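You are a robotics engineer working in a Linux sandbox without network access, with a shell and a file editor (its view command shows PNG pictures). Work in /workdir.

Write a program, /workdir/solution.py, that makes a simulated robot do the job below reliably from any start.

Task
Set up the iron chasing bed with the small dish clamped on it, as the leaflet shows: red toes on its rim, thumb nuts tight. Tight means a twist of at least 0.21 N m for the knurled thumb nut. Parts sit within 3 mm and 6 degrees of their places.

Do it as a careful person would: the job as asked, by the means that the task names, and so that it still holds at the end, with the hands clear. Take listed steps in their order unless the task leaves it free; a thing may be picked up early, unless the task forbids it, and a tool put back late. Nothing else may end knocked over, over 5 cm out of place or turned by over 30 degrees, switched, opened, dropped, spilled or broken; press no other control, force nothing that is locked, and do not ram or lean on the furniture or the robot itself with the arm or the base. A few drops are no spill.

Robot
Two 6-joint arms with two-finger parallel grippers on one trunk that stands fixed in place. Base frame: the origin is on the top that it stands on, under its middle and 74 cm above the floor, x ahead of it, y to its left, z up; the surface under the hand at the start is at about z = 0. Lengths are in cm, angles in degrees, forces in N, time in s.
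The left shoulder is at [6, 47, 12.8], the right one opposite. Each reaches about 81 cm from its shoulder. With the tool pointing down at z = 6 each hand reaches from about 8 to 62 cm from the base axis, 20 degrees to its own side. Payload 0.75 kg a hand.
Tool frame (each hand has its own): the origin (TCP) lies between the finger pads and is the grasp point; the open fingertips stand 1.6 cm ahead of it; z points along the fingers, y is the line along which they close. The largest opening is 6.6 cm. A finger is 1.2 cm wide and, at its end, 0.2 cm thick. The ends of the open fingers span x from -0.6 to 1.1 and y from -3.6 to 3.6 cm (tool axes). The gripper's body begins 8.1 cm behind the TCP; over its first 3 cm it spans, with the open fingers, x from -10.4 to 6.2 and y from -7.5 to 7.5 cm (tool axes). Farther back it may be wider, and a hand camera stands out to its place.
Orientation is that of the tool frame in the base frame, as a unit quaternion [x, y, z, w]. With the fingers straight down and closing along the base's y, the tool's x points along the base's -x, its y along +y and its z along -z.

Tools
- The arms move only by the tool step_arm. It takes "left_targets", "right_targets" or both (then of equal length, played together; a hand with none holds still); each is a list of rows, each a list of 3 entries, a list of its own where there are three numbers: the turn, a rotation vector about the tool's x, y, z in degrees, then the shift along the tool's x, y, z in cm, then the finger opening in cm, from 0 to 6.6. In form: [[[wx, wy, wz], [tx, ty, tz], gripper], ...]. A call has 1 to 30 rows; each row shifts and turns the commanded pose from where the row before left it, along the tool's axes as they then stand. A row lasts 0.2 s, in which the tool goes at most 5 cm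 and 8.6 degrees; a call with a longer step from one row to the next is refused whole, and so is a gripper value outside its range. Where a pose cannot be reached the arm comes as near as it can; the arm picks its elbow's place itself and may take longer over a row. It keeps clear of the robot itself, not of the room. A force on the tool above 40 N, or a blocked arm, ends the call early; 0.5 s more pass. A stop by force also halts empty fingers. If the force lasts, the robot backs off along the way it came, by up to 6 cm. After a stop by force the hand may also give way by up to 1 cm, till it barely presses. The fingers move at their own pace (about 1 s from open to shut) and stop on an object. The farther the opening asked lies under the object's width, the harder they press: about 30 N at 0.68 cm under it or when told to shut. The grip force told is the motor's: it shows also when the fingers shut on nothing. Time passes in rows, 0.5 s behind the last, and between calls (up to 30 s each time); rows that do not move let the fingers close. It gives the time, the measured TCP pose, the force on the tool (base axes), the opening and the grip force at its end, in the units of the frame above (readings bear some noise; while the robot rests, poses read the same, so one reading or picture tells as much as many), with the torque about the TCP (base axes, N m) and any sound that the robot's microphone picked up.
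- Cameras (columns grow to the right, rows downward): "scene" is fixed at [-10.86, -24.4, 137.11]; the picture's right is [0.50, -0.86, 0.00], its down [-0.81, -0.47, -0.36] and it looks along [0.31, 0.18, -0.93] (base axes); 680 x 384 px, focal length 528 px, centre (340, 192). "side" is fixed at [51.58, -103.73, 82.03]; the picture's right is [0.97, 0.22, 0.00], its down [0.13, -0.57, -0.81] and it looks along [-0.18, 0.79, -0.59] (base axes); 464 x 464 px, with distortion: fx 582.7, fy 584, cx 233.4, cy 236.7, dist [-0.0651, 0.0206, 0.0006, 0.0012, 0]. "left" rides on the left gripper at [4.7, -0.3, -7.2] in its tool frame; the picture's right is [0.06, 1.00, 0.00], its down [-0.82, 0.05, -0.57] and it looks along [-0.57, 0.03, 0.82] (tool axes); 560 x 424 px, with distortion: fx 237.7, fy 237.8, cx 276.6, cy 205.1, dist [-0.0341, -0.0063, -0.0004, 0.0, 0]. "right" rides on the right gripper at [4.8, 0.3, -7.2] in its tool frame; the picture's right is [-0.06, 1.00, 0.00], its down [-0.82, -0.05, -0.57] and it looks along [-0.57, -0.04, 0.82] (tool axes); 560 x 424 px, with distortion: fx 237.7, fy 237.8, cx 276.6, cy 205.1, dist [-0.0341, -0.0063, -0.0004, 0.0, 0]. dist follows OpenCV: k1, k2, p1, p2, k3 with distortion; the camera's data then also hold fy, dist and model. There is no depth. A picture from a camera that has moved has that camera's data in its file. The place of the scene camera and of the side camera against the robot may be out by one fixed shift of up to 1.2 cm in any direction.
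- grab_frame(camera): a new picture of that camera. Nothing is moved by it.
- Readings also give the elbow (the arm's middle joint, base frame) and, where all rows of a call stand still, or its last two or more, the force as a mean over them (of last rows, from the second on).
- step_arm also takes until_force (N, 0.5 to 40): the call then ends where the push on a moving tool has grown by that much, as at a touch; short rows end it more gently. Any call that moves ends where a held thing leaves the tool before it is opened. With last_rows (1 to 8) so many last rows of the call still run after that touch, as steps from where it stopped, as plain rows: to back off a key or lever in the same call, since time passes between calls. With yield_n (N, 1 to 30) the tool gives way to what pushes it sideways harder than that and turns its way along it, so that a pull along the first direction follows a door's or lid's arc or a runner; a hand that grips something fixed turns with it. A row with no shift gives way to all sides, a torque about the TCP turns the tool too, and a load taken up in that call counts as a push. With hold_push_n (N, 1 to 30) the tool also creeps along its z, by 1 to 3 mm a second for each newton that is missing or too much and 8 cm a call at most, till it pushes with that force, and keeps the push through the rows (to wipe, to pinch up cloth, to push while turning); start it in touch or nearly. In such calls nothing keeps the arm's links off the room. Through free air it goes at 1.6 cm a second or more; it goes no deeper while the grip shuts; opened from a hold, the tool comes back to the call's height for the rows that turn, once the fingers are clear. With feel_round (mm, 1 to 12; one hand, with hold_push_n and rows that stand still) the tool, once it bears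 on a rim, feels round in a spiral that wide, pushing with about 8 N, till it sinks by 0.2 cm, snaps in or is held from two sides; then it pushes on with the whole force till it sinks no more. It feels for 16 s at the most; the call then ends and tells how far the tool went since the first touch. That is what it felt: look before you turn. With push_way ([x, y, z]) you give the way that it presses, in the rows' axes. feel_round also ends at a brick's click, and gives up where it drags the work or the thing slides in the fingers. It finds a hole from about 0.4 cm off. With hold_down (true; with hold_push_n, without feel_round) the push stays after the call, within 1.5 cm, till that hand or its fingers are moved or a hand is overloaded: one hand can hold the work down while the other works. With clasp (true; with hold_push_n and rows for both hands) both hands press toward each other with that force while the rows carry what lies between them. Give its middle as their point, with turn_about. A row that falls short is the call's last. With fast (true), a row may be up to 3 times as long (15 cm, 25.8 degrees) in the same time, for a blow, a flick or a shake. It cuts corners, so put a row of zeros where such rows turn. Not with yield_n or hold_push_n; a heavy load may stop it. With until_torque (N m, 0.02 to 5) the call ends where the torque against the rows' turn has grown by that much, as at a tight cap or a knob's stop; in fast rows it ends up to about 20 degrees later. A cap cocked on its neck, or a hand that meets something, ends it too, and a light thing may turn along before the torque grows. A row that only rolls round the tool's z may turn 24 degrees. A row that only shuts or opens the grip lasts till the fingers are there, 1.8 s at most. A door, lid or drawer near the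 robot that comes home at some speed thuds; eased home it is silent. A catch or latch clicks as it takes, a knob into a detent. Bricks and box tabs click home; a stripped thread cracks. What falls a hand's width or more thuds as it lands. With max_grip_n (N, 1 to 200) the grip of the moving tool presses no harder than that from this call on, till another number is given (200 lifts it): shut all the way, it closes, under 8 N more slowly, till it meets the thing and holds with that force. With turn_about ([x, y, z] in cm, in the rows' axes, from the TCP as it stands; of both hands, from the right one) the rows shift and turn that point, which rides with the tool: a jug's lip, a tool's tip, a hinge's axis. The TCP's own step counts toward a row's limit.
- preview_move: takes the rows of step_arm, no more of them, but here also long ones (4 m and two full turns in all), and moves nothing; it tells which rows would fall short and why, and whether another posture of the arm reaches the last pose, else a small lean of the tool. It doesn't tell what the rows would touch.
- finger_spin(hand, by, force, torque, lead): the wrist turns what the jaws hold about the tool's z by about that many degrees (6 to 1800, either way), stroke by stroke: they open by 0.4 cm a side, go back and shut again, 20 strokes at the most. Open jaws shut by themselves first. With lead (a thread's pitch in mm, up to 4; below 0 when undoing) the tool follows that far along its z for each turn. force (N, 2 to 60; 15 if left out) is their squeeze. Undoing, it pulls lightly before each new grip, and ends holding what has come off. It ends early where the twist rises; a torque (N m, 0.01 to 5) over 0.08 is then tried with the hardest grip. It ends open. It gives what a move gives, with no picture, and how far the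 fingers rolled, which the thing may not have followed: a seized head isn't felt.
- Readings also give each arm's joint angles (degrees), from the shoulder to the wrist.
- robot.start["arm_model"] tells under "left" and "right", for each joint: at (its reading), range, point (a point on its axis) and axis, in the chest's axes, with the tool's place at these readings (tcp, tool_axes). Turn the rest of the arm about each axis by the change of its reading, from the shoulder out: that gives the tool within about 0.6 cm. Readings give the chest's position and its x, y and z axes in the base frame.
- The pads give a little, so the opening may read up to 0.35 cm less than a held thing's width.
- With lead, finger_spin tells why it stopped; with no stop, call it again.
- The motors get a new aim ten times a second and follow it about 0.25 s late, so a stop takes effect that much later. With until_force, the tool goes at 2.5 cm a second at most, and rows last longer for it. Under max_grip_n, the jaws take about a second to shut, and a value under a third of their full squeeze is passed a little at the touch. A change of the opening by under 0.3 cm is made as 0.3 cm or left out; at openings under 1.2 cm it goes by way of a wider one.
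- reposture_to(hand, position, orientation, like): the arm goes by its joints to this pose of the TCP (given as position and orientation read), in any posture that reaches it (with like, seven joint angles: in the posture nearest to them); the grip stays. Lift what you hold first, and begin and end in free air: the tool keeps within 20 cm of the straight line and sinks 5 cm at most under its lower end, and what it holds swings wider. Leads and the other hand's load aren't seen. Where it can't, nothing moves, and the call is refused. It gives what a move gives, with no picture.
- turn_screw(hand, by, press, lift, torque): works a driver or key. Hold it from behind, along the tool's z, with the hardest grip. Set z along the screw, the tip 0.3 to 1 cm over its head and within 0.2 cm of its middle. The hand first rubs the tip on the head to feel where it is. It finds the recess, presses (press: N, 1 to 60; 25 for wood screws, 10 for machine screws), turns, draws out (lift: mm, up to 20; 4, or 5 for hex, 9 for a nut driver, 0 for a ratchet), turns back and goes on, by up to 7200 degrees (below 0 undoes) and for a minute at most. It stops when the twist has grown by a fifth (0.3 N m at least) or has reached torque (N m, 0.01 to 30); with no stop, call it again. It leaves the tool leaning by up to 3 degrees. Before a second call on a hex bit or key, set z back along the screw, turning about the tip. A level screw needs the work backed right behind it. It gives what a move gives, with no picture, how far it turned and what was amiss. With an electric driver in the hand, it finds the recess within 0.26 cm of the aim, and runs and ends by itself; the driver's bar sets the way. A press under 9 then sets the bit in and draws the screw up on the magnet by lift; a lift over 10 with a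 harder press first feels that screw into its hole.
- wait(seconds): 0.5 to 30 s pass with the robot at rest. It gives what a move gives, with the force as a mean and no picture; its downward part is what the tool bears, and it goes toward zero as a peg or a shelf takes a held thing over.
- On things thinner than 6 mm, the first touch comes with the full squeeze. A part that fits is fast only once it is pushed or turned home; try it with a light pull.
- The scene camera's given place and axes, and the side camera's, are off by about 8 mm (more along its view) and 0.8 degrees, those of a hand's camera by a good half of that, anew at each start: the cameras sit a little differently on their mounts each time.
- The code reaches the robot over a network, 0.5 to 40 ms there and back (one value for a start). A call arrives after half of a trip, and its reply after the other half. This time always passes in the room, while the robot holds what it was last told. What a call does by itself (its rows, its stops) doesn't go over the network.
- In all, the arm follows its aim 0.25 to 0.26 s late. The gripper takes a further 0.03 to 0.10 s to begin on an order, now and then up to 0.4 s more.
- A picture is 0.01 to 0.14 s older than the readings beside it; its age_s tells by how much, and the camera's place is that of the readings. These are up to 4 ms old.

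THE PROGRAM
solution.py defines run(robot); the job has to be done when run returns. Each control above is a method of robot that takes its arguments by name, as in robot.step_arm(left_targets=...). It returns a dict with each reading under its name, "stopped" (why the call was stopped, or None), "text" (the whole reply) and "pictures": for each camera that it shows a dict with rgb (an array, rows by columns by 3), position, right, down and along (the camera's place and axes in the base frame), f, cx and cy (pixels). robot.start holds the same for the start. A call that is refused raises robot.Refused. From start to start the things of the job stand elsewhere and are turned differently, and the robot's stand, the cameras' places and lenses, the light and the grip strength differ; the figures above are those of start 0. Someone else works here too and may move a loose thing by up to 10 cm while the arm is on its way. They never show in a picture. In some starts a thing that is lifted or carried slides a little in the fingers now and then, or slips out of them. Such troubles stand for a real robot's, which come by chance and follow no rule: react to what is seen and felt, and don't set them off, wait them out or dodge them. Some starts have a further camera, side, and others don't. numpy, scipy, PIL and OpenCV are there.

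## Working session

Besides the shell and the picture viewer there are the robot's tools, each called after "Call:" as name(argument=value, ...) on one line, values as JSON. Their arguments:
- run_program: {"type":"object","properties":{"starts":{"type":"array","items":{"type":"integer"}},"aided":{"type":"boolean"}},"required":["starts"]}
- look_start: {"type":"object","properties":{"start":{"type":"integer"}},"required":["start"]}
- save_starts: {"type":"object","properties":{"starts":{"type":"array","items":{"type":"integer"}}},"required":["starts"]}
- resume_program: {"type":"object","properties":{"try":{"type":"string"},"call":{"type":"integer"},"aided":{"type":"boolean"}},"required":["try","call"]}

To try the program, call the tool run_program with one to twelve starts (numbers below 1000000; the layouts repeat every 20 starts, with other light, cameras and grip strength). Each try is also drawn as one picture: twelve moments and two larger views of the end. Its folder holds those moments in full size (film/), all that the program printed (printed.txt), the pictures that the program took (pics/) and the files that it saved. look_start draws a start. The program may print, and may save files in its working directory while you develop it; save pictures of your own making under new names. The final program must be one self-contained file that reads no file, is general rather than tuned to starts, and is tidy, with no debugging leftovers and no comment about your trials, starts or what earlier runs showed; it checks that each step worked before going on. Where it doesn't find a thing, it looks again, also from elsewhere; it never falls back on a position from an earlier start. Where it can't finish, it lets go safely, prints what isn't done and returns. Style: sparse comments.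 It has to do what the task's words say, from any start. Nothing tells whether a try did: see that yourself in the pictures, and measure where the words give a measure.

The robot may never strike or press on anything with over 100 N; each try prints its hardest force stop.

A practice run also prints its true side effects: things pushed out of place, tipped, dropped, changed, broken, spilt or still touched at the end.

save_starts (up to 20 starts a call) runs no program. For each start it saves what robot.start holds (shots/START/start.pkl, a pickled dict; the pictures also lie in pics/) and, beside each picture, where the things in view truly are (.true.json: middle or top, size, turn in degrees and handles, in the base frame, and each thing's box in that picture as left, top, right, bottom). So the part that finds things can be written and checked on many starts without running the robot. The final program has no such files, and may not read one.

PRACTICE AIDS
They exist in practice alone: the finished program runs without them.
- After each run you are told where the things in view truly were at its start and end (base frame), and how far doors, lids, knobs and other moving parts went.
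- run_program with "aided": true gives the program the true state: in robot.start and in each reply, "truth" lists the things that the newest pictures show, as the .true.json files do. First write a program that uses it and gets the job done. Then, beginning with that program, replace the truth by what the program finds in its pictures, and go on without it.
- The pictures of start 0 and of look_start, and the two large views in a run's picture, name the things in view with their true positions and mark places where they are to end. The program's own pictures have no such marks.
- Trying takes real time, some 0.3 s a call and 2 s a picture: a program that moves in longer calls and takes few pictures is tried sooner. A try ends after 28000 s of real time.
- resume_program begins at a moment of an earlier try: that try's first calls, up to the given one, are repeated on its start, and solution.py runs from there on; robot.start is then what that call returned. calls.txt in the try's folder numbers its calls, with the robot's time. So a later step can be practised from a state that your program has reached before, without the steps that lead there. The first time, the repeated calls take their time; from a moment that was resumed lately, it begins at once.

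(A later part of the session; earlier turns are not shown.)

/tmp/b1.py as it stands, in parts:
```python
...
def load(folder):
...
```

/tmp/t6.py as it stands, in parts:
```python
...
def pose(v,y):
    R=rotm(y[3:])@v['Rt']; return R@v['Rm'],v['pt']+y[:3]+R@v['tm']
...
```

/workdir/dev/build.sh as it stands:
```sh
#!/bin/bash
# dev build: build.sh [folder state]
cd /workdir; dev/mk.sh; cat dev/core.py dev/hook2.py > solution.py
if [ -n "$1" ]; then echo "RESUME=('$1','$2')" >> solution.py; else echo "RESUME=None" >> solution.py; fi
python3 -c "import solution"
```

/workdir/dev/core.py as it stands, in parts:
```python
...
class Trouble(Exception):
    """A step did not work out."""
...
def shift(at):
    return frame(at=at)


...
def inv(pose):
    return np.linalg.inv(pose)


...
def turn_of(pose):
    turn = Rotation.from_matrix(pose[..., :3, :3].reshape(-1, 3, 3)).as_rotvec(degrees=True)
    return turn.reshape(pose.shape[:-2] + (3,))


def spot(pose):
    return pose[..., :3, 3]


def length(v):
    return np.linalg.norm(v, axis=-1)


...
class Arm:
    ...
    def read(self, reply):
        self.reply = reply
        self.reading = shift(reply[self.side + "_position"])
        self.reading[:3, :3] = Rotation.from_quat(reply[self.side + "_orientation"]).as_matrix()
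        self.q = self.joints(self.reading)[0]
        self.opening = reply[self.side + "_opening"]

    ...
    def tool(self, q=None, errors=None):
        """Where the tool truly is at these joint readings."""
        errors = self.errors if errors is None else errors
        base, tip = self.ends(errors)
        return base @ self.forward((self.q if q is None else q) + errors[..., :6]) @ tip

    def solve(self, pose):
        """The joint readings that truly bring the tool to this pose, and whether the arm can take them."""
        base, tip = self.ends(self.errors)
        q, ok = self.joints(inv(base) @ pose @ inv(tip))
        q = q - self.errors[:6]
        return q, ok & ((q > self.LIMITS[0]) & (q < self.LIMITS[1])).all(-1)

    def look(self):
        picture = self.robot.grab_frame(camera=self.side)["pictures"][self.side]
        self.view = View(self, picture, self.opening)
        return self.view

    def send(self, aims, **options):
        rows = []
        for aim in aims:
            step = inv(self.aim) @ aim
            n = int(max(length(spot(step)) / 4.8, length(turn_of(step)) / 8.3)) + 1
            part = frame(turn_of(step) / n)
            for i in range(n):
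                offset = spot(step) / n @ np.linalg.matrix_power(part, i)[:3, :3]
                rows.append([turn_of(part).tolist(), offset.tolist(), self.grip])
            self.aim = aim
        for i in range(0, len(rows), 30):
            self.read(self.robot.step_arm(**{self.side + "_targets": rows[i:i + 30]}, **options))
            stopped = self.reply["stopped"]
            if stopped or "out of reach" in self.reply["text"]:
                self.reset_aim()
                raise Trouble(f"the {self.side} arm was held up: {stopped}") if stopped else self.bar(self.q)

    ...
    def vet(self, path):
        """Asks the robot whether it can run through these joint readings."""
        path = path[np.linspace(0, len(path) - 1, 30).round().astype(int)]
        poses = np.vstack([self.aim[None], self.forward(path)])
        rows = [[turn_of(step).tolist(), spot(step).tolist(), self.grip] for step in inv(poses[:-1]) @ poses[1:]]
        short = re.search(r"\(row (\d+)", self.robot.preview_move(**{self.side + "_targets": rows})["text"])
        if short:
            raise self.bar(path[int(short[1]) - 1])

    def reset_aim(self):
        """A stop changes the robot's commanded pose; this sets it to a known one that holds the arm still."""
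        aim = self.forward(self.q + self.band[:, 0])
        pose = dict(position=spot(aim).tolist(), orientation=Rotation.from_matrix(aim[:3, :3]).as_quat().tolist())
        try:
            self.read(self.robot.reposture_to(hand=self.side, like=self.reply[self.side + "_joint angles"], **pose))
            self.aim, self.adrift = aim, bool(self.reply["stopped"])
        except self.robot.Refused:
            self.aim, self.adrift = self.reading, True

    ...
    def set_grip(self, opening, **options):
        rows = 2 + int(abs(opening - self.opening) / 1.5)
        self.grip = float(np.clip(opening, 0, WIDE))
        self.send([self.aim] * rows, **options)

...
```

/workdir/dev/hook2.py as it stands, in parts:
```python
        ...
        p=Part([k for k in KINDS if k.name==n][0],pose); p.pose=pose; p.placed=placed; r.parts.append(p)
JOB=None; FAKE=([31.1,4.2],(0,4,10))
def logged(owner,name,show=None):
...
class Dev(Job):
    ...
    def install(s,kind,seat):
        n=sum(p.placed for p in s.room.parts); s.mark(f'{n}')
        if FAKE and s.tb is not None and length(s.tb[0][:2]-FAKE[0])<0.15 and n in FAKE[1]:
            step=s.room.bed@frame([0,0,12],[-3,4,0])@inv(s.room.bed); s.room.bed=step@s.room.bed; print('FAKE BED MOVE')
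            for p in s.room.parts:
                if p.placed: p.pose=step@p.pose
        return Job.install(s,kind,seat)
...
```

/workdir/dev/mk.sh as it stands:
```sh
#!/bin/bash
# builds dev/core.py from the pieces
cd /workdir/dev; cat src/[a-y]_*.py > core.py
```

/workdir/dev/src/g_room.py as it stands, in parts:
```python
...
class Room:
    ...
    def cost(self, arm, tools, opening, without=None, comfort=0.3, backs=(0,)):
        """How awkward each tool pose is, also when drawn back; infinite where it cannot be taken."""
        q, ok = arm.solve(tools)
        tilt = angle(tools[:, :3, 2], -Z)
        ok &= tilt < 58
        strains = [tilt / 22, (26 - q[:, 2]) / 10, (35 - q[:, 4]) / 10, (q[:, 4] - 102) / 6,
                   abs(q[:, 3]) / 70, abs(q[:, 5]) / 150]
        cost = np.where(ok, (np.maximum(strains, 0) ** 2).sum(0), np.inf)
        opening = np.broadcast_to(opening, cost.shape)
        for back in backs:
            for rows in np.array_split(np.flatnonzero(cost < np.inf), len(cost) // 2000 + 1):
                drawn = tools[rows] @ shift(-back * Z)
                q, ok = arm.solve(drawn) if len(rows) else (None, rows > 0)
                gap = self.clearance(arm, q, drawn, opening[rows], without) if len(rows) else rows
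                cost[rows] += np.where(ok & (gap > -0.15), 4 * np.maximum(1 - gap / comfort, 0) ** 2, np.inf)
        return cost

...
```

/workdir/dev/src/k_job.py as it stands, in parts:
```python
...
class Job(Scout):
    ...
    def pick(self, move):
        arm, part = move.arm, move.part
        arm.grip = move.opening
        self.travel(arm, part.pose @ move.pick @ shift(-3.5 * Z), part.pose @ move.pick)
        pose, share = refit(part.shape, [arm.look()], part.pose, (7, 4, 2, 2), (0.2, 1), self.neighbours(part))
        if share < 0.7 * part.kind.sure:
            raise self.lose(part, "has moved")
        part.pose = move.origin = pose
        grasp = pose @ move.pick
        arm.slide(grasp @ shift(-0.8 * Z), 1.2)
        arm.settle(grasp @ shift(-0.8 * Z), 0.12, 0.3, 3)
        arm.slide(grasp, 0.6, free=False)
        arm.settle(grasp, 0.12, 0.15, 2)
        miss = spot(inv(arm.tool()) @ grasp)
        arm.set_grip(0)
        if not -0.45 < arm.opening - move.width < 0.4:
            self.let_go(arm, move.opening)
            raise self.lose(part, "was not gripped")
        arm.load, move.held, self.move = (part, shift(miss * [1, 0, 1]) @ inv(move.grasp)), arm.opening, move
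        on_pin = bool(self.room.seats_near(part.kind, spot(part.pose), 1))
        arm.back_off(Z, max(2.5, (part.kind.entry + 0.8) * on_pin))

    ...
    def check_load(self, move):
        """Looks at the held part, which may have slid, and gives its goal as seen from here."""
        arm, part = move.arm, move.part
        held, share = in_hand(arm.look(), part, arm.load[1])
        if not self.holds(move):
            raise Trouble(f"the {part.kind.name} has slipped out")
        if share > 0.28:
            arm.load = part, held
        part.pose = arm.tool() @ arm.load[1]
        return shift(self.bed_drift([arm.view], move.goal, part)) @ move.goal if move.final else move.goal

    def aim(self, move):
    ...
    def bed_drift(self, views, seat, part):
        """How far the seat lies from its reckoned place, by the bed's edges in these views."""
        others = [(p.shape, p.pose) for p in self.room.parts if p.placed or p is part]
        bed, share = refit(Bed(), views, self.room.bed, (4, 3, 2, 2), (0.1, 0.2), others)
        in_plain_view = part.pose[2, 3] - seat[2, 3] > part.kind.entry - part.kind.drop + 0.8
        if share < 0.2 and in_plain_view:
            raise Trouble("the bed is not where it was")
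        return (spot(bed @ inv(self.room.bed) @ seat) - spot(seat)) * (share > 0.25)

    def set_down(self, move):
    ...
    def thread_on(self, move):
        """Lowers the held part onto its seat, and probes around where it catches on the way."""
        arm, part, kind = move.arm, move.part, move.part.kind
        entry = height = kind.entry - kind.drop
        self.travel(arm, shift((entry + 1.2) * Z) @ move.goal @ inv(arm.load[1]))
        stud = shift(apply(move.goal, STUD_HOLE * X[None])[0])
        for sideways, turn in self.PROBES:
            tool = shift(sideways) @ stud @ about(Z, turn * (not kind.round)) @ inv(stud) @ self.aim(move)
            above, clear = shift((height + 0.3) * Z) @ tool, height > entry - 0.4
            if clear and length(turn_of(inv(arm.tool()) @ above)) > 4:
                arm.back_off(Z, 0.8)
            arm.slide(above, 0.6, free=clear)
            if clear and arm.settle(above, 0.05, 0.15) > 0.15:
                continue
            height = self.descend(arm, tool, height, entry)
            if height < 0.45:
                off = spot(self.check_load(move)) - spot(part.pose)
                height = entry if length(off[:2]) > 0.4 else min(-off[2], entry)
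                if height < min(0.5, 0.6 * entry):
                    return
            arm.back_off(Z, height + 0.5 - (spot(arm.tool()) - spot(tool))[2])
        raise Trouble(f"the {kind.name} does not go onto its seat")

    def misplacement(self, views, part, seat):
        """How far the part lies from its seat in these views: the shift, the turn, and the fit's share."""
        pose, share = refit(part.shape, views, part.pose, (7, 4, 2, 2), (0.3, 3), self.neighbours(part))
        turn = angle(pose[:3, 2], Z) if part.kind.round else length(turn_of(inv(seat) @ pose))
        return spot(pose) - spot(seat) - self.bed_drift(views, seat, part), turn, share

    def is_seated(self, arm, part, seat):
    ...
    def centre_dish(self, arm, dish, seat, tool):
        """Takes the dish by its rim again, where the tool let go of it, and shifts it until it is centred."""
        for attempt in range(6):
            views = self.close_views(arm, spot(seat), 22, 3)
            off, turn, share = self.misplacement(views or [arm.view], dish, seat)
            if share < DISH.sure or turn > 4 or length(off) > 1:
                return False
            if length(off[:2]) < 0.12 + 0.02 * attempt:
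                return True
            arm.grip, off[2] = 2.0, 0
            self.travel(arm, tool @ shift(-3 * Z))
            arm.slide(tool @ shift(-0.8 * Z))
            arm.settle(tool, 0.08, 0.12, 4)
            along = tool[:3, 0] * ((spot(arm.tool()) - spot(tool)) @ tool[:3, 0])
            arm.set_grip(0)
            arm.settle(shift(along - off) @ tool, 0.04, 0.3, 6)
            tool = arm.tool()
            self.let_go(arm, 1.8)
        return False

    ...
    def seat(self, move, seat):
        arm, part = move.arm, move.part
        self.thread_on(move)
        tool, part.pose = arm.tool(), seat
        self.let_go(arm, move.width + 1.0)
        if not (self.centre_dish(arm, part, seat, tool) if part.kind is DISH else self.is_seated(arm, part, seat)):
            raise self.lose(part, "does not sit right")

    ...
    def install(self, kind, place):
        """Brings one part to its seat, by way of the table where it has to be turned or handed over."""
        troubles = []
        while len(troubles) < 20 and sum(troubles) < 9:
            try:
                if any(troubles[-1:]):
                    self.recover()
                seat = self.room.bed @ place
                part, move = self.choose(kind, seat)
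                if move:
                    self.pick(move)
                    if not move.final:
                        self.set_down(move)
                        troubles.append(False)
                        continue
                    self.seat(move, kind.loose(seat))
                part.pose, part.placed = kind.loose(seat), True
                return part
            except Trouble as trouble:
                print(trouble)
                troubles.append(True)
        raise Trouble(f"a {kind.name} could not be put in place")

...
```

```bash
cd /workdir; python3 - <<'EOF'
L=[l.split() for l in open('runs/019_start306/calls.txt')]
L=[l for l in L if l[0].isdigit()]
s=''.join({'step_arm':'s','grab_frame':'G','preview_move':'p','reposture_to':'R'}[l[3]] for l in L)
for i in range(300,560,130): print(i+1,s[i:i+130])
def sub(path, old, new):
    path='dev/src/'+path
    s=open(path).read(); assert s.count(old)==1,(path,old,s.count(old)); open(path,'w').write(s.replace(old,new))
sub('k_job.py','''        in_plain_view = part.pose[2, 3] - seat[2, 3] > part.kind.entry - part.kind.drop + 0.8
        if share < 0.2 and in_plain_view:
            raise Trouble("the bed is not where it was")
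        return (spot(bed @ inv(self.room.bed) @ seat) - spot(seat)) * (share > 0.25)
''','''        return (spot(bed @ inv(self.room.bed) @ seat) - spot(seat)) * (share > 0.25), share > 0.2
''')
sub('k_job.py','''"""How far the seat lies from its reckoned place, by the bed's edges in these views."""''',
 '''"""How far the seat lies from its reckoned place by the bed's edges, and whether the views show them."""''')
sub('k_job.py','''        return shift(self.bed_drift([arm.view], move.goal, part)) @ move.goal if move.final else move.goal
''','''        if not move.final:
            return move.goal
        drift, bed_seen = self.bed_drift([arm.view], move.goal, part)
        if not bed_seen and part.pose[2, 3] > move.goal[2, 3] + 0.6:
            raise Trouble("the bed is not where it was")
        return shift(drift) @ move.goal
''')
sub('k_job.py','''        return spot(pose) - spot(seat) - self.bed_drift(views, seat, part), turn, share
''','''        drift, bed_seen = self.bed_drift(views, seat, part)
        return spot(pose) - spot(seat) - drift, turn, share * bed_seen
''')
sub('k_job.py','''        arm.grip = move.opening
''','''        arm.set_grip(move.opening)
''')
sub('k_job.py','''            if clear and length(turn_of(inv(arm.tool()) @ above)) > 4:
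''','''            if not arm.solve(above)[1]:
                continue
            if clear and length(turn_of(inv(arm.tool()) @ above)) > 4:
''')
sub('g_room.py','''abs(q[:, 3]) / 70, abs(q[:, 5]) / 150]''','''abs(q[:, 3]) / 70, abs(q[:, 5]) / 150, (abs(q[:, 5]) - 155) / 5]''')
EOF
dev/mk.sh; awk 'length>120{print FILENAME": "FNR": "length}' dev/src/*.py
```

```text
301 GssssspssGssssssssssGsGsssssssssssGsGssssssGsspsGpsGpsGspsGpsGpsGpsGpsGpsGpsGpsGpsGssssssspsGssssGsspsGpsGpsGpssssssssssspsGpsGpsG
431 pssssssssssspsGpsGpsGpssssssssssssspsGpsGpsGpsGpsGpsGsssssspsGsssssGssGpspsGpsGpsGsssspsGsssspspsGpsGpsGssssssspssGssssGssGpspsGps
```

```bash
cd /workdir; python3 - <<'EOF'
import pickle,sys,numpy as np; sys.path.insert(0,'dev'); from core import *
np.set_printoptions(precision=2,suppress=True)
for f in ('308','316'):
    S=pickle.load(open(f'runs/022_start{f}/log.pkl','rb'))['states']
    print(f,[(spot(S[k]['bed']),turn_of(S[k]['bed'])[2].round(2)) for k in ('0','end')])
EOF
sed -i 's/length(off\[:2\]) < 0.12 + 0.02 \* attempt/length(off[:2]) < 0.1 + 0.02 * attempt/' dev/src/k_job.py; grep -n "0.02 \* attempt" dev/src/k_job.py
python3 - <<'EOF'
s=open('/workdir/dev/hook2.py').read()
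s=s.replace("length(s.tb[0][:2]-FAKE[0])<0.15 and n in FAKE[1]","n in FAKE.get(tuple(s.tb[0][:2].round(1)),())").replace("FAKE=([31.1,4.2],(0,4,10))","FAKE={(31.1,4.2):(0,4,10),(35.1,7.5):(1,5,7)}")
open('/workdir/dev/hook2.py','w').write(s)
EOF
dev/build.sh; for g in "0 1 2 3 4 5 6 7 8 9" "10 11 12 13 14 15 16 17 18 19"; do OMP_NUM_THREADS=1 timeout 560 python3 dev/dryplan.py $g > "/tmp/dq_${g%% *}.txt" 2>&1 & done; wait; cat /tmp/dq_0.txt /tmp/dq_10.txt | grep -c -E "layout"; cat /tmp/dq_0.txt /tmp/dq_10.txt | grep -E "NO PLAN|Error"; cat /tmp/dp_0.txt /tmp/dp_5.txt /tmp/dp_10.txt /tmp/dp_15.txt | grep -o " to " | wc -l;  cat /tmp/dq_0.txt /tmp/dq_10.txt | grep -o " to " | wc -l
```

```text
308 [(array([31.01,  4.5 ,  2.8 ]), np.float64(1.17)), (array([31.03,  4.55,  2.8 ]), np.float64(1.12))]
316 [(array([36.03,  7.38,  2.8 ]), np.float64(-0.52)), (array([36.03,  7.38,  2.8 ]), np.float64(-0.52))]
183:            if length(off[:2]) < 0.1 + 0.02 * attempt:
20
46
46
```

Call:
run_program(starts=[328,338,320,321,322,323,325,329,335,336,337,339], aided=true)

```text
start 328: the program ran to its end; ended at 1509 s after 887 calls; force stops 0; side effects: none; picture: runs/024_start328/film.png
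truly, at the start (base frame, cm): iron chasing bed middle [31.1, 4.2, 4.7], turned -89.0 degrees; round steel stake middle [45.0, -28.6, 1.8], turned 18.0 degrees; wooden backing ring middle [39.9, -16.2, 1.8], turned -89.0 degrees; small scribed dish middle [36.5, 39.2, 2.0], turned -129.0 degrees; clamp pillar middle [25.3, 25.2, 2.8], turned -23.0 degrees; red-toed clamp finger middle [35.2, -33.6, 1.5], turned -145.0 degrees; clamp pillar middle [23.1, 39.7, 2.8], turned 1.0 degrees; red-toed clamp finger middle [27.6, -25.1, 1.5], turned -51.0 degrees; clamp pillar middle [12.5, 14.7, 1.8], turned -39.0 degrees; red-toed clamp finger middle [31.5, -14.5, 1.5], turned -73.0 degrees; knurled thumb nut middle [16.8, -35.1, 1.0], turned -5.0 degrees; knurled thumb nut middle [22.4, -15.2, 1.9], turned 52.0 degrees; knurled thumb nut middle [24.5, -31.6, 1.9], turned 27.0 degrees; beige felt board middle [31.1, 4.2, 0.5], turned -89.0 degrees; leaflet middle [58.8, 1.8, 13.3], turned -90.0 degrees
truly, at the end (base frame, cm): iron chasing bed middle [31.1, 4.2, 4.7], turned -89.0 degrees; round steel stake middle [31.1, 4.3, 3.6], turned 51.0 degrees; wooden backing ring middle [31.1, 4.2, 3.6], turned -85.0 degrees; small scribed dish middle [31.1, 4.2, 5.4], turned -170.0 degrees; clamp pillar middle [39.6, 4.4, 4.6], turned 7.0 degrees; red-toed clamp finger middle [26.7, -3.5, 6.9], turned -120.0 degrees; red-toed clamp finger middle [26.5, 11.9, 6.9], turned 120.0 degrees; clamp pillar middle [26.8, 11.5, 4.6], turned -15.0 degrees; red-toed clamp finger middle [40.1, 4.4, 6.9], turned 0.0 degrees; knurled thumb nut middle [27.0, -3.1, 8.2], turned 5.0 degrees; knurled thumb nut middle [39.6, 4.4, 8.2], turned 81.0 degrees; knurled thumb nut middle [26.8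, 11.5, 8.2], turned 78.0 degrees; beige felt board middle [31.1, 4.2, 0.5], turned -89.0 degrees
FAKE BED MOVE | the bed is not where it was | FAKE BED MOVE | the bed is not where it was | FAKE BED MOVE | the bed is not where it was

start 338: the program ran to its end; ended at 1568 s after 896 calls; force stops 0; side effects: none; picture: runs/024_start338/film.png
truly, at the start (base frame, cm): iron chasing bed middle [35.1, 7.5, 4.7], turned -168.0 degrees; round steel stake middle [40.6, -24.5, 1.8], turned 46.0 degrees; wooden backing ring middle [44.7, -13.1, 1.8], turned -90.0 degrees; small scribed dish middle [39.9, 34.4, 2.0], turned 84.0 degrees; clamp pillar middle [16.1, 21.4, 1.8], turned -99.0 degrees; red-toed clamp finger middle [32.8, -22.4, 1.5], turned -137.0 degrees; clamp pillar middle [22.0, 34.1, 2.8], turned -4.0 degrees; red-toed clamp finger middle [33.6, -30.6, 1.5], turned -179.0 degrees; clamp pillar middle [18.7, 27.2, 1.8], turned 3.0 degrees; red-toed clamp finger middle [49.3, -31.1, 1.3], turned 114.0 degrees; knurled thumb nut middle [16.9, -3.3, 0.9], turned -46.0 degrees; knurled thumb nut middle [20.0, -16.1, 1.0], turned -137.0 degrees; knurled thumb nut middle [16.8, -28.1, 0.9], turned 28.0 degrees; beige felt board middle [36.2, 7.4, 0.5], turned -90.0 degrees; leaflet middle [64.6, 5.0, 13.3], turned -90.0 degrees
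truly, at the end (base frame, cm): iron chasing bed middle [35.1, 7.4, 4.7], turned -168.0 degrees; round steel stake middle [35.1, 7.5, 3.6], turned 68.0 degrees; wooden backing ring middle [35.2, 7.5, 3.6], turned 60.0 degrees; small scribed dish middle [35.1, 7.4, 5.4], turned 40.0 degrees; clamp pillar middle [41.4, 13.1, 4.6], turned -130.0 degrees; red-toed clamp finger middle [41.7, 13.5, 6.9], turned 42.0 degrees; clamp pillar middle [36.8, -0.8, 4.6], turned 95.0 degrees; red-toed clamp finger middle [26.5, 10.1, 6.9], turned 162.0 degrees; clamp pillar middle [27.0, 10.0, 4.6], turned 20.0 degrees; red-toed clamp finger middle [37.0, -1.3, 6.9], turned -79.0 degrees; knurled thumb nut middle [41.3, 13.1, 8.2], turned -51.0 degrees; knurled thumb nut middle [27.0, 10.0, 8.2], turned -66.0 degrees; knurled thumb nut middle [36.9, -0.8, 8.2], turned -83.0 degrees; beige felt board middle [36.2, 7.4, 0.5], turned -90.0 degrees
the right arm was held up: stopped in row 8 (right hand): the held thing left the tool; the commanded pose is now the measured one | FAKE BED MOVE | the bed is not where it was | FAKE BED MOVE | the bed is not where it was | FAKE BED MOVE | the bed is not where it was

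start 320: the program ran to its end; ended at 1691 s after 982 calls; force stops 0; side effects: none; picture: runs/024_start320/film.png
truly, at the start (base frame, cm): iron chasing bed middle [36.0, 2.5, 4.7], turned -90.0 degrees; round steel stake middle [36.2, -28.8, 1.8], turned -45.0 degrees; wooden backing ring middle [44.5, -18.0, 1.8], turned -90.0 degrees; small scribed dish middle [40.9, 30.8, 2.0], turned -119.0 degrees; clamp pillar middle [18.1, 16.9, 1.8], turned -146.0 degrees; red-toed clamp finger middle [47.6, -29.9, 1.5], turned 161.0 degrees; clamp pillar middle [17.4, -3.4, 0.9], turned 91.0 degrees; red-toed clamp finger middle [43.5, -35.3, 1.5], turned 160.0 degrees; clamp pillar middle [24.3, 31.1, 2.8], turned 25.0 degrees; red-toed clamp finger middle [33.3, -21.3, 1.5], turned 165.0 degrees; knurled thumb nut middle [25.6, -19.1, 1.9], turned 165.0 degrees; knurled thumb nut middle [19.6, -33.5, 0.9], turned 129.0 degrees; knurled thumb nut middle [26.4, -24.4, 1.9], turned 82.0 degrees; beige felt board middle [36.0, 2.5, 0.5], turned -90.0 degrees; leaflet middle [62.8, 4.0, 13.3], turned -91.0 degrees
truly, at the end (base frame, cm): iron chasing bed middle [36.0, 2.6, 4.7], turned -90.0 degrees; round steel stake middle [36.1, 2.6, 3.6], turned -20.0 degrees; wooden backing ring middle [36.0, 2.6, 3.6], turned -23.0 degrees; small scribed dish middle [36.0, 2.7, 5.4], turned -169.0 degrees; clamp pillar middle [44.6, 2.6, 4.6], turned -108.0 degrees; red-toed clamp finger middle [31.6, 10.4, 6.9], turned 120.0 degrees; clamp pillar middle [31.8, -4.7, 4.6], turned -96.0 degrees; red-toed clamp finger middle [31.6, -5.2, 6.9], turned -120.0 degrees; clamp pillar middle [31.8, 9.8, 4.6], turned 8.0 degrees; red-toed clamp finger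 middle [45.0, 2.6, 6.9], turned -1.0 degrees; knurled thumb nut middle [44.5, 2.6, 8.2], turned 55.0 degrees; knurled thumb nut middle [31.8, -4.7, 8.2], turned 155.0 degrees; knurled thumb nut middle [31.8, 9.9, 8.2], turned 112.0 degrees
the right arm was held up: stopped in row 6 (right hand): the held thing left the tool; the commanded pose is now the measured one | the left arm was held up: stopped in row 6 (left hand): the held thing left the tool; the commanded pose is now the measured one

start 321: the program ran to its end; ended at 1222 s after 712 calls; force stops 0; side effects: none; picture: runs/024_start321/film.png
truly, at the start (base frame, cm): iron chasing bed middle [31.0, 2.5, 4.7], turned -90.0 degrees; round steel stake middle [27.3, -34.1, 1.8], turned -51.0 degrees; wooden backing ring middle [42.6, -18.4, 1.8], turned 83.0 degrees; small scribed dish middle [41.2, 33.4, 2.0], turned 83.0 degrees; clamp pillar middle [10.9, 17.3, 1.8], turned -95.0 degrees; red-toed clamp finger middle [28.5, -15.5, 1.5], turned -180.0 degrees; clamp pillar middle [25.6, 29.7, 2.8], turned -80.0 degrees; red-toed clamp finger middle [30.8, -23.1, 1.5], turned 58.0 degrees; clamp pillar middle [13.9, 30.6, 1.8], turned 78.0 degrees; red-toed clamp finger middle [38.1, -34.5, 1.5], turned 115.0 degrees; knurled thumb nut middle [12.0, -32.3, 0.9], turned 59.0 degrees; knurled thumb nut middle [13.7, -5.9, 0.9], turned -29.0 degrees; knurled thumb nut middle [13.4, -17.7, 0.9], turned 40.0 degrees; beige felt board middle [31.0, 2.5, 0.5], turned -90.0 degrees; leaflet middle [58.5, 2.5, 13.3], turned -90.0 degrees
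truly, at the end (base frame, cm): iron chasing bed middle [31.0, 2.6, 4.7], turned -90.0 degrees; round steel stake middle [31.0, 2.6, 3.6], turned -24.0 degrees; wooden backing ring middle [31.0, 2.6, 3.6], turned 108.0 degrees; small scribed dish middle [30.9, 2.6, 5.4], turned 35.0 degrees; clamp pillar middle [26.8, 9.8, 4.6], turned -85.0 degrees; red-toed clamp finger middle [39.9, 2.5, 6.9], turned 0.0 degrees; clamp pillar middle [39.5, 2.5, 4.6], turned -51.0 degrees; red-toed clamp finger middle [26.5, 10.4, 6.9], turned 119.0 degrees; clamp pillar middle [26.8, -4.8, 4.6], turned 180.0 degrees; red-toed clamp finger middle [26.5, -5.2, 6.9], turned -120.0 degrees; knurled thumb nut middle [26.8, -4.8, 8.2], turned 21.0 degrees; knurled thumb nut middle [39.4, 2.6, 8.2], turned -55.0 degrees; knurled thumb nut middle [26.8, 9.9, 8.2], turned -20.0 degrees

start 322: the program ran to its end; ended at 1111 s after 672 calls; force stops 0; side effects: none; picture: runs/024_start322/film.png
truly, at the start (base frame, cm): iron chasing bed middle [31.0, 2.5, 4.7], turned -90.0 degrees; round steel stake middle [42.6, -36.5, 1.5], turned 67.0 degrees; wooden backing ring middle [39.5, -18.0, 1.8], turned -90.0 degrees; small scribed dish middle [27.3, 32.2, 2.0], turned -100.0 degrees; clamp pillar middle [14.4, 11.7, 1.8], turned 155.0 degrees; red-toed clamp finger middle [27.4, -20.0, 1.5], turned 163.0 degrees; clamp pillar middle [12.5, -1.6, 0.9], turned 93.0 degrees; red-toed clamp finger middle [46.9, -29.4, 0.9], turned -90.0 degrees; clamp pillar middle [14.6, 25.9, 1.8], turned 95.0 degrees; red-toed clamp finger middle [32.5, -29.1, 1.5], turned 88.0 degrees; knurled thumb nut middle [19.7, -22.6, 1.9], turned 105.0 degrees; knurled thumb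 nut middle [18.1, -36.9, 1.3], turned 179.0 degrees; knurled thumb nut middle [12.8, -15.5, 0.9], turned 62.0 degrees; beige felt board middle [31.0, 2.5, 0.5], turned -90.0 degrees; leaflet middle [57.9, 4.0, 13.3], turned -90.0 degrees
truly, at the end (base frame, cm): iron chasing bed middle [31.0, 2.5, 4.7], turned -90.0 degrees; round steel stake middle [31.0, 2.6, 3.6], turned 138.0 degrees; wooden backing ring middle [31.1, 2.5, 3.6], turned -66.0 degrees; small scribed dish middle [27.3, 32.2, 2.0], turned -101.0 degrees; clamp pillar middle [39.5, 2.4, 4.6], turned -156.0 degrees; red-toed clamp finger middle [27.4, -20.0, 1.5], turned 163.0 degrees; clamp pillar middle [12.9, -4.5, 0.9], turned 106.0 degrees; red-toed clamp finger middle [46.9, -29.4, 0.9], turned -90.0 degrees; clamp pillar middle [14.6, 25.9, 1.8], turned 95.0 degrees; red-toed clamp finger middle [32.5, -29.0, 1.5], turned 88.0 degrees; knurled thumb nut middle [19.7, -22.6, 1.9], turned 105.0 degrees; knurled thumb nut middle [18.1, -36.9, 1.3], turned 179.0 degrees; knurled thumb nut middle [12.8, -15.5, 0.9], turned 62.0 degrees
the right arm was held up: stopped in row 8 (right hand): the held thing left the tool; the commanded pose is now the measured one | NOT FINISHED a pillar could not be put in place

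start 323: the program ran to its end; ended at 1861 s after 1055 calls; force stops 0; side effects: none; picture: runs/024_start323/film.png
truly, at the start (base frame, cm): iron chasing bed middle [36.4, 7.5, 4.7], turned -90.0 degrees; round steel stake middle [45.2, -22.5, 1.8], turned 135.0 degrees; wooden backing ring middle [44.9, -13.0, 1.8], turned -90.0 degrees; small scribed dish middle [39.4, 41.2, 2.0], turned 175.0 degrees; clamp pillar middle [18.5, 26.7, 0.9], turned -90.0 degrees; red-toed clamp finger middle [34.4, -17.3, 1.5], turned -132.0 degrees; clamp pillar middle [19.2, 14.4, 0.9], turned 85.0 degrees; red-toed clamp finger middle [39.6, -29.7, 1.5], turned -137.0 degrees; clamp pillar middle [30.6, 30.0, 2.8], turned 104.0 degrees; red-toed clamp finger middle [33.8, -23.5, 1.5], turned 180.0 degrees; knurled thumb nut middle [16.6, -8.9, 0.9], turned 21.0 degrees; knurled thumb nut middle [18.9, -28.6, 0.9], turned -170.0 degrees; knurled thumb nut middle [26.6, -29.7, 1.9], turned 88.0 degrees; beige felt board middle [36.4, 7.5, 0.5], turned -90.0 degrees; leaflet middle [64.3, 7.1, 13.3], turned -90.0 degrees
truly, at the end (base frame, cm): iron chasing bed middle [36.3, 7.5, 4.7], turned -90.0 degrees; round steel stake middle [36.3, 7.4, 3.6], turned 168.0 degrees; wooden backing ring middle [36.4, 7.4, 3.6], turned 49.0 degrees; small scribed dish middle [36.4, 7.5, 5.4], turned 100.0 degrees; clamp pillar middle [32.1, 0.1, 4.6], turned 128.0 degrees; red-toed clamp finger middle [45.3, 7.5, 6.9], turned 0.0 degrees; clamp pillar middle [32.2, 14.7, 4.6], turned 52.0 degrees; red-toed clamp finger middle [31.8, -0.2, 6.9], turned -120.0 degrees; clamp pillar middle [44.8, 7.4, 4.6], turned 96.0 degrees; red-toed clamp finger middle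 [31.8, 15.3, 6.9], turned 117.0 degrees; knurled thumb nut middle [44.8, 7.5, 8.2], turned -2.0 degrees; knurled thumb nut middle [32.1, 0.2, 8.2], turned -155.0 degrees; knurled thumb nut middle [32.1, 14.8, 8.2], turned 41.0 degrees; beige felt board middle [36.3, 7.5, 0.5], turned -90.0 degrees
the left arm was held up: stopped in row 4 (left hand): the held thing left the tool; the commanded pose is now the measured one | the left arm was held up: stopped in row 23 (left hand): the held thing left the tool; the commanded pose is now the measured one

start 325: the program ran to its end; ended at 1537 s after 895 calls; force stops 0; side effects: none; picture: runs/024_start325/film.png
truly, at the start (base frame, cm): iron chasing bed middle [31.5, 5.7, 4.7], turned -90.0 degrees; round steel stake middle [45.2, -33.1, 1.5], turned 43.0 degrees; wooden backing ring middle [39.7, -13.5, 1.8], turned 14.0 degrees; small scribed dish middle [37.0, 29.7, 2.0], turned -90.0 degrees; clamp pillar middle [12.9, 22.1, 1.8], turned 164.0 degrees; red-toed clamp finger middle [28.9, -12.3, 1.5], turned 180.0 degrees; clamp pillar middle [10.7, 17.7, 1.8], turned -79.0 degrees; red-toed clamp finger middle [31.4, -30.6, 1.5], turned -62.0 degrees; clamp pillar middle [23.3, 41.0, 2.8], turned -81.0 degrees; red-toed clamp finger middle [28.3, -22.7, 1.5], turned 123.0 degrees; knurled thumb nut middle [12.7, -14.3, 0.9], turned -57.0 degrees; knurled thumb nut middle [15.4, -2.7, 1.0], turned -26.0 degrees; knurled thumb nut middle [11.9, 2.5, 0.9], turned 168.0 degrees; beige felt board middle [31.5, 5.7, 0.5], turned -90.0 degrees; leaflet middle [58.2, 0.9, 13.3], turned -91.0 degrees
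truly, at the end (base frame, cm): iron chasing bed middle [31.4, 5.7, 4.7], turned -90.0 degrees; round steel stake middle [31.4, 5.7, 3.6], turned -166.0 degrees; wooden backing ring middle [31.3, 5.7, 3.6], turned 67.0 degrees; small scribed dish middle [31.4, 5.7, 5.4], turned -133.0 degrees; clamp pillar middle [39.9, 5.7, 4.6], turned -126.0 degrees; red-toed clamp finger middle [40.5, 5.8, 6.9], turned 0.0 degrees; clamp pillar middle [27.3, 13.1, 4.6], turned -53.0 degrees; red-toed clamp finger middle [26.9, -2.1, 6.9], turned -120.0 degrees; clamp pillar middle [27.2, -1.6, 4.6], turned -174.0 degrees; red-toed clamp finger middle [27.0, 13.5, 6.9], turned 120.0 degrees; knurled thumb nut middle [27.2, -1.6, 8.2], turned -75.0 degrees; knurled thumb nut middle [39.9, 5.7, 8.2], turned -79.0 degrees; knurled thumb nut middle [27.2, 13.1, 8.2], turned 83.0 degrees; beige felt board middle [31.4, 5.7, 0.5], turned -90.0 degrees
the left arm was held up: stopped in row 8 (left hand): the held thing left the tool; the commanded pose is now the measured one

start 329: the program ran to its end; ended at 1453 s after 852 calls; force stops 0; side effects: none; picture: runs/024_start329/film.png
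truly, at the start (base frame, cm): iron chasing bed middle [31.6, 10.0, 4.7], turned -98.0 degrees; round steel stake middle [47.1, -28.1, 1.4], turned 107.0 degrees; wooden backing ring middle [39.5, -18.0, 1.8], turned -90.0 degrees; small scribed dish middle [40.7, 33.2, 2.0], turned -96.0 degrees; clamp pillar middle [15.0, 15.8, 1.8], turned -96.0 degrees; red-toed clamp finger middle [28.5, -15.5, 1.5], turned -180.0 degrees; clamp pillar middle [12.4, 10.3, 1.8], turned 174.0 degrees; red-toed clamp finger middle [27.1, -20.0, 1.5], turned -13.0 degrees; clamp pillar middle [17.9, 39.1, 2.8], turned 5.0 degrees; red-toed clamp finger middle [35.6, -33.1, 1.5], turned 17.0 degrees; knurled thumb nut middle [10.5, -17.2, 0.9], turned -5.0 degrees; knurled thumb nut middle [19.5, -30.8, 1.9], turned 162.0 degrees; knurled thumb nut middle [14.4, -35.3, 0.9], turned 112.0 degrees; beige felt board middle [31.0, 2.5, 0.5], turned -90.0 degrees; leaflet middle [59.0, 0.5, 13.3], turned -93.0 degrees
truly, at the end (base frame, cm): iron chasing bed middle [31.5, 10.0, 4.7], turned -98.0 degrees; round steel stake middle [31.5, 10.1, 3.6], turned 176.0 degrees; wooden backing ring middle [31.5, 10.0, 3.6], turned 64.0 degrees; small scribed dish middle [31.7, 10.0, 5.4], turned -70.0 degrees; clamp pillar middle [40.0, 8.8, 4.6], turned -55.0 degrees; red-toed clamp finger middle [28.0, 18.4, 6.9], turned 112.0 degrees; clamp pillar middle [28.3, 17.8, 4.6], turned -164.0 degrees; red-toed clamp finger middle [40.5, 8.8, 6.9], turned -5.0 degrees; clamp pillar middle [26.4, 3.3, 4.6], turned -90.0 degrees; red-toed clamp finger middle [26.1, 3.0, 6.9], turned -128.0 degrees; knurled thumb nut middle [39.9, 8.9, 8.2], turned 19.0 degrees; knurled thumb nut middle [28.3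, 17.8, 8.2], turned 141.0 degrees; knurled thumb nut middle [26.4, 3.3, 8.2], turned 90.0 degrees

start 335: the program ran to its end; ended at 1310 s after 744 calls; force stops 0; side effects: none; picture: runs/024_start335/film.png
truly, at the start (base frame, cm): iron chasing bed middle [31.7, 3.1, 4.7], turned -89.0 degrees; round steel stake middle [45.9, -34.4, 1.8], turned -132.0 degrees; wooden backing ring middle [40.5, -17.3, 1.8], turned -89.0 degrees; small scribed dish middle [36.5, 25.8, 2.0], turned 94.0 degrees; clamp pillar middle [26.5, 36.2, 2.8], turned -95.0 degrees; red-toed clamp finger middle [30.1, -18.6, 1.5], turned 169.0 degrees; clamp pillar middle [19.7, 31.7, 2.8], turned 148.0 degrees; red-toed clamp finger middle [46.7, -26.7, 1.5], turned 155.0 degrees; clamp pillar middle [13.1, 0.3, 1.8], turned -59.0 degrees; red-toed clamp finger middle [38.6, -30.9, 1.5], turned 80.0 degrees; knurled thumb nut middle [17.2, -28.3, 1.9], turned 142.0 degrees; knurled thumb nut middle [13.3, -11.3, 0.9], turned 136.0 degrees; knurled thumb nut middle [15.9, -17.1, 1.0], turned -28.0 degrees; beige felt board middle [31.7, 3.1, 0.5], turned -89.0 degrees; leaflet middle [59.0, 0.9, 13.3], turned -91.0 degrees
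truly, at the end (base frame, cm): iron chasing bed middle [31.7, 3.2, 4.7], turned -89.0 degrees; round steel stake middle [31.8, 3.2, 3.6], turned -68.0 degrees; wooden backing ring middle [31.7, 3.2, 3.6], turned -57.0 degrees; small scribed dish middle [31.7, 3.2, 5.4], turned 95.0 degrees; clamp pillar middle [27.6, -4.1, 4.6], turned -173.0 degrees; red-toed clamp finger middle [40.8, 3.3, 6.9], turned 0.0 degrees; clamp pillar middle [27.4, 10.5, 4.6], turned 133.0 degrees; red-toed clamp finger middle [27.1, 10.9, 6.9], turned 120.0 degrees; clamp pillar middle [40.2, 3.2, 4.6], turned -38.0 degrees; red-toed clamp finger middle [27.3, -4.7, 6.9], turned -119.0 degrees; knurled thumb nut middle [27.6, -4.2, 8.2], turned 133.0 degrees; knurled thumb nut middle [40.2, 3.3, 8.2], turned 102.0 degrees; knurled thumb nut middle [27.4, 10.4, 8.2], turned -24.0 degrees; beige felt board middle [31.7, 3.2, 0.5], turned -89.0 degrees
the left arm was held up: stopped in row 8 (left hand): the held thing left the tool; the commanded pose is now the measured one

start 336: the program ran to its end; ended at 1659 s after 962 calls; force stops 0; side effects: none; picture: runs/024_start336/film.png
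truly, at the start (base frame, cm): iron chasing bed middle [36.0, 7.5, 4.7], turned -90.0 degrees; round steel stake middle [50.6, -21.9, 1.8], turned 34.0 degrees; wooden backing ring middle [44.5, -13.0, 1.8], turned -90.0 degrees; small scribed dish middle [42.1, 38.3, 2.0], turned -50.0 degrees; clamp pillar middle [24.8, 33.1, 2.8], turned 131.0 degrees; red-toed clamp finger middle [37.1, -11.4, 1.5], turned -86.0 degrees; clamp pillar middle [29.2, 37.3, 2.8], turned 76.0 degrees; red-toed clamp finger middle [40.4, -31.8, 0.5], turned -1.0 degrees; clamp pillar middle [19.5, 12.9, 1.8], turned -44.0 degrees; red-toed clamp finger middle [36.1, -25.8, 1.5], turned -88.0 degrees; knurled thumb nut middle [25.9, -21.2, 1.9], turned 66.0 degrees; knurled thumb nut middle [19.3, 4.8, 1.3], turned 73.0 degrees; knurled thumb nut middle [23.8, -27.4, 1.9], turned 31.0 degrees; beige felt board middle [36.0, 7.5, 0.5], turned -90.0 degrees; leaflet middle [64.3, 6.5, 13.3], turned -92.0 degrees
truly, at the end (base frame, cm): iron chasing bed middle [35.9, 7.6, 4.7], turned -90.0 degrees; round steel stake middle [35.9, 7.5, 3.6], turned 66.0 degrees; small scribed dish middle [35.9, 7.6, 5.4], turned -76.0 degrees; clamp pillar middle [31.8, 14.8, 4.6], turned 111.0 degrees; red-toed clamp finger middle [44.9, 7.5, 6.9], turned 0.0 degrees; clamp pillar middle [31.7, 0.2, 4.6], turned 8.0 degrees; red-toed clamp finger middle [31.3, -0.2, 6.9], turned -119.0 degrees; clamp pillar middle [44.4, 7.5, 4.6], turned 7.0 degrees; red-toed clamp finger middle [31.5, 15.3, 6.9], turned 120.0 degrees; knurled thumb nut middle [31.7, 14.9, 8.2], turned 113.0 degrees; knurled thumb nut middle [44.4, 7.6, 8.2], turned -5.0 degrees; knurled thumb nut middle [31.7, 0.2, 8.2],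 turned 21.0 degrees; beige felt board middle [35.9, 7.6, 0.5], turned -90.0 degrees
the dish has moved | the right arm was held up: stopped in row 6 (right hand): the held thing left the tool; the commanded pose is now the measured one | the right arm was held up: stopped in row 5 (right hand): the held thing left the tool; the commanded pose is now the measured one

start 337: the program ran to its end; ended at 1274 s after 734 calls; force stops 0; side effects: none; picture: runs/024_start337/film.png
truly, at the start (base frame, cm): iron chasing bed middle [37.6, 8.5, 4.7], turned 5.0 degrees; round steel stake middle [48.4, -31.2, 1.5], turned -23.0 degrees; wooden backing ring middle [44.5, -13.0, 1.8], turned -90.0 degrees; small scribed dish middle [42.3, 35.7, 2.0], turned 138.0 degrees; clamp pillar middle [27.1, 42.1, 2.8], turned 122.0 degrees; red-toed clamp finger middle [32.6, -11.3, 1.5], turned -5.0 degrees; clamp pillar middle [22.3, 30.0, 2.8], turned 72.0 degrees; red-toed clamp finger middle [36.8, -23.2, 1.5], turned 32.0 degrees; clamp pillar middle [22.3, 43.6, 2.8], turned 83.0 degrees; red-toed clamp finger middle [36.3, -30.1, 1.5], turned 115.0 degrees; knurled thumb nut middle [20.0, 1.5, 1.0], turned -170.0 degrees; knurled thumb nut middle [18.1, -9.0, 0.9], turned -26.0 degrees; knurled thumb nut middle [17.0, -15.6, 0.9], turned -46.0 degrees; beige felt board middle [36.0, 7.5, 0.5], turned -90.0 degrees; leaflet middle [63.5, 7.5, 13.3], turned -90.0 degrees
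truly, at the end (base frame, cm): iron chasing bed middle [37.5, 8.5, 4.7], turned 5.0 degrees; round steel stake middle [37.6, 8.6, 3.6], turned 134.0 degrees; wooden backing ring middle [37.6, 8.6, 3.6], turned 61.0 degrees; small scribed dish middle [37.5, 8.5, 5.4], turned 101.0 degrees; clamp pillar middle [36.9, 16.9, 4.6], turned 78.0 degrees; red-toed clamp finger middle [45.7, 4.6, 6.9], turned -25.0 degrees; clamp pillar middle [45.1, 4.9, 4.6], turned 145.0 degrees; red-toed clamp finger middle [36.9, 17.4, 6.9], turned 95.0 degrees; clamp pillar middle [30.6, 3.7, 4.6], turned 102.0 degrees; red-toed clamp finger middle [30.1, 3.5, 6.9], turned -145.0 degrees; knurled thumb nut middle [45.2, 4.9, 8.2], turned -173.0 degrees; knurled thumb nut middle [36.8, 16.9, 8.2], turned -28.0 degrees; knurled thumb nut middle [30.6, 3.7, 8.2], turned -60.0 degrees; beige felt board middle [35.9, 7.5, 0.5], turned -90.0 degrees

start 339: the program ran to its end; ended at 956 s after 548 calls; force stops 0; side effects: none; picture: runs/024_start339/film.png
truly, at the start (base frame, cm): iron chasing bed middle [31.0, 2.5, 4.7], turned -90.0 degrees; round steel stake middle [34.9, -35.3, 1.8], turned -104.0 degrees; wooden backing ring middle [39.5, -18.0, 1.8], turned -90.0 degrees; small scribed dish middle [37.5, 34.7, 2.0], turned -180.0 degrees; clamp pillar middle [13.0, -4.3, 1.8], turned -28.0 degrees; red-toed clamp finger middle [27.9, -35.8, 1.4], turned 116.0 degrees; clamp pillar middle [16.7, 27.5, 2.8], turned -157.0 degrees; red-toed clamp finger middle [29.8, -27.8, 1.5], turned -104.0 degrees; clamp pillar middle [25.9, 36.4, 2.8], turned 100.0 degrees; red-toed clamp finger middle [27.3, -15.4, 1.5], turned -169.0 degrees; knurled thumb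 nut middle [16.7, -33.4, 1.9], turned -44.0 degrees; knurled thumb nut middle [13.9, -27.7, 0.9], turned 123.0 degrees; knurled thumb nut middle [14.9, -11.1, 1.0], turned 92.0 degrees; beige felt board middle [31.0, 2.5, 0.5], turned -90.0 degrees; leaflet middle [57.6, -2.4, 13.3], turned -90.0 degrees
truly, at the end (base frame, cm): iron chasing bed middle [31.0, 2.5, 4.7], turned -90.0 degrees; round steel stake middle [31.0, 2.5, 3.6], turned -76.0 degrees; wooden backing ring middle [31.0, 2.4, 3.6], turned -74.0 degrees; small scribed dish middle [37.5, 34.7, 2.0], turned -180.0 degrees; clamp pillar middle [40.7, 2.3, 3.7], turned 3.0 degrees; red-toed clamp finger middle [27.9, -35.8, 1.4], turned 117.0 degrees; clamp pillar middle [16.7, 27.5, 2.8], turned -157.0 degrees; red-toed clamp finger middle [29.8, -27.8, 1.5], turned -104.0 degrees; clamp pillar middle [25.9, 36.4, 2.8], turned 100.0 degrees; red-toed clamp finger middle [27.3, -15.4, 1.5], turned -169.0 degrees; knurled thumb nut middle [16.7, -33.4, 1.9], turned -44.0 degrees; knurled thumb nut middle [13.9, -27.7, 0.9], turned 123.0 degrees; knurled thumb nut middle [14.8, -11.0, 1.0], turned 90.0 degrees
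the left arm was held up: stopped in row 7 (left hand): the held thing left the tool; the commanded pose is now the measured one | the pillar was not gripped | the pillar was not gripped | the pillar was not gripped | the pillar was not gripped | the pillar was not gripped | the pillar was not gripped | the pillar was not gripped | the pillar was not gripped | NOT FINISHED a pillar could not be put in place
```

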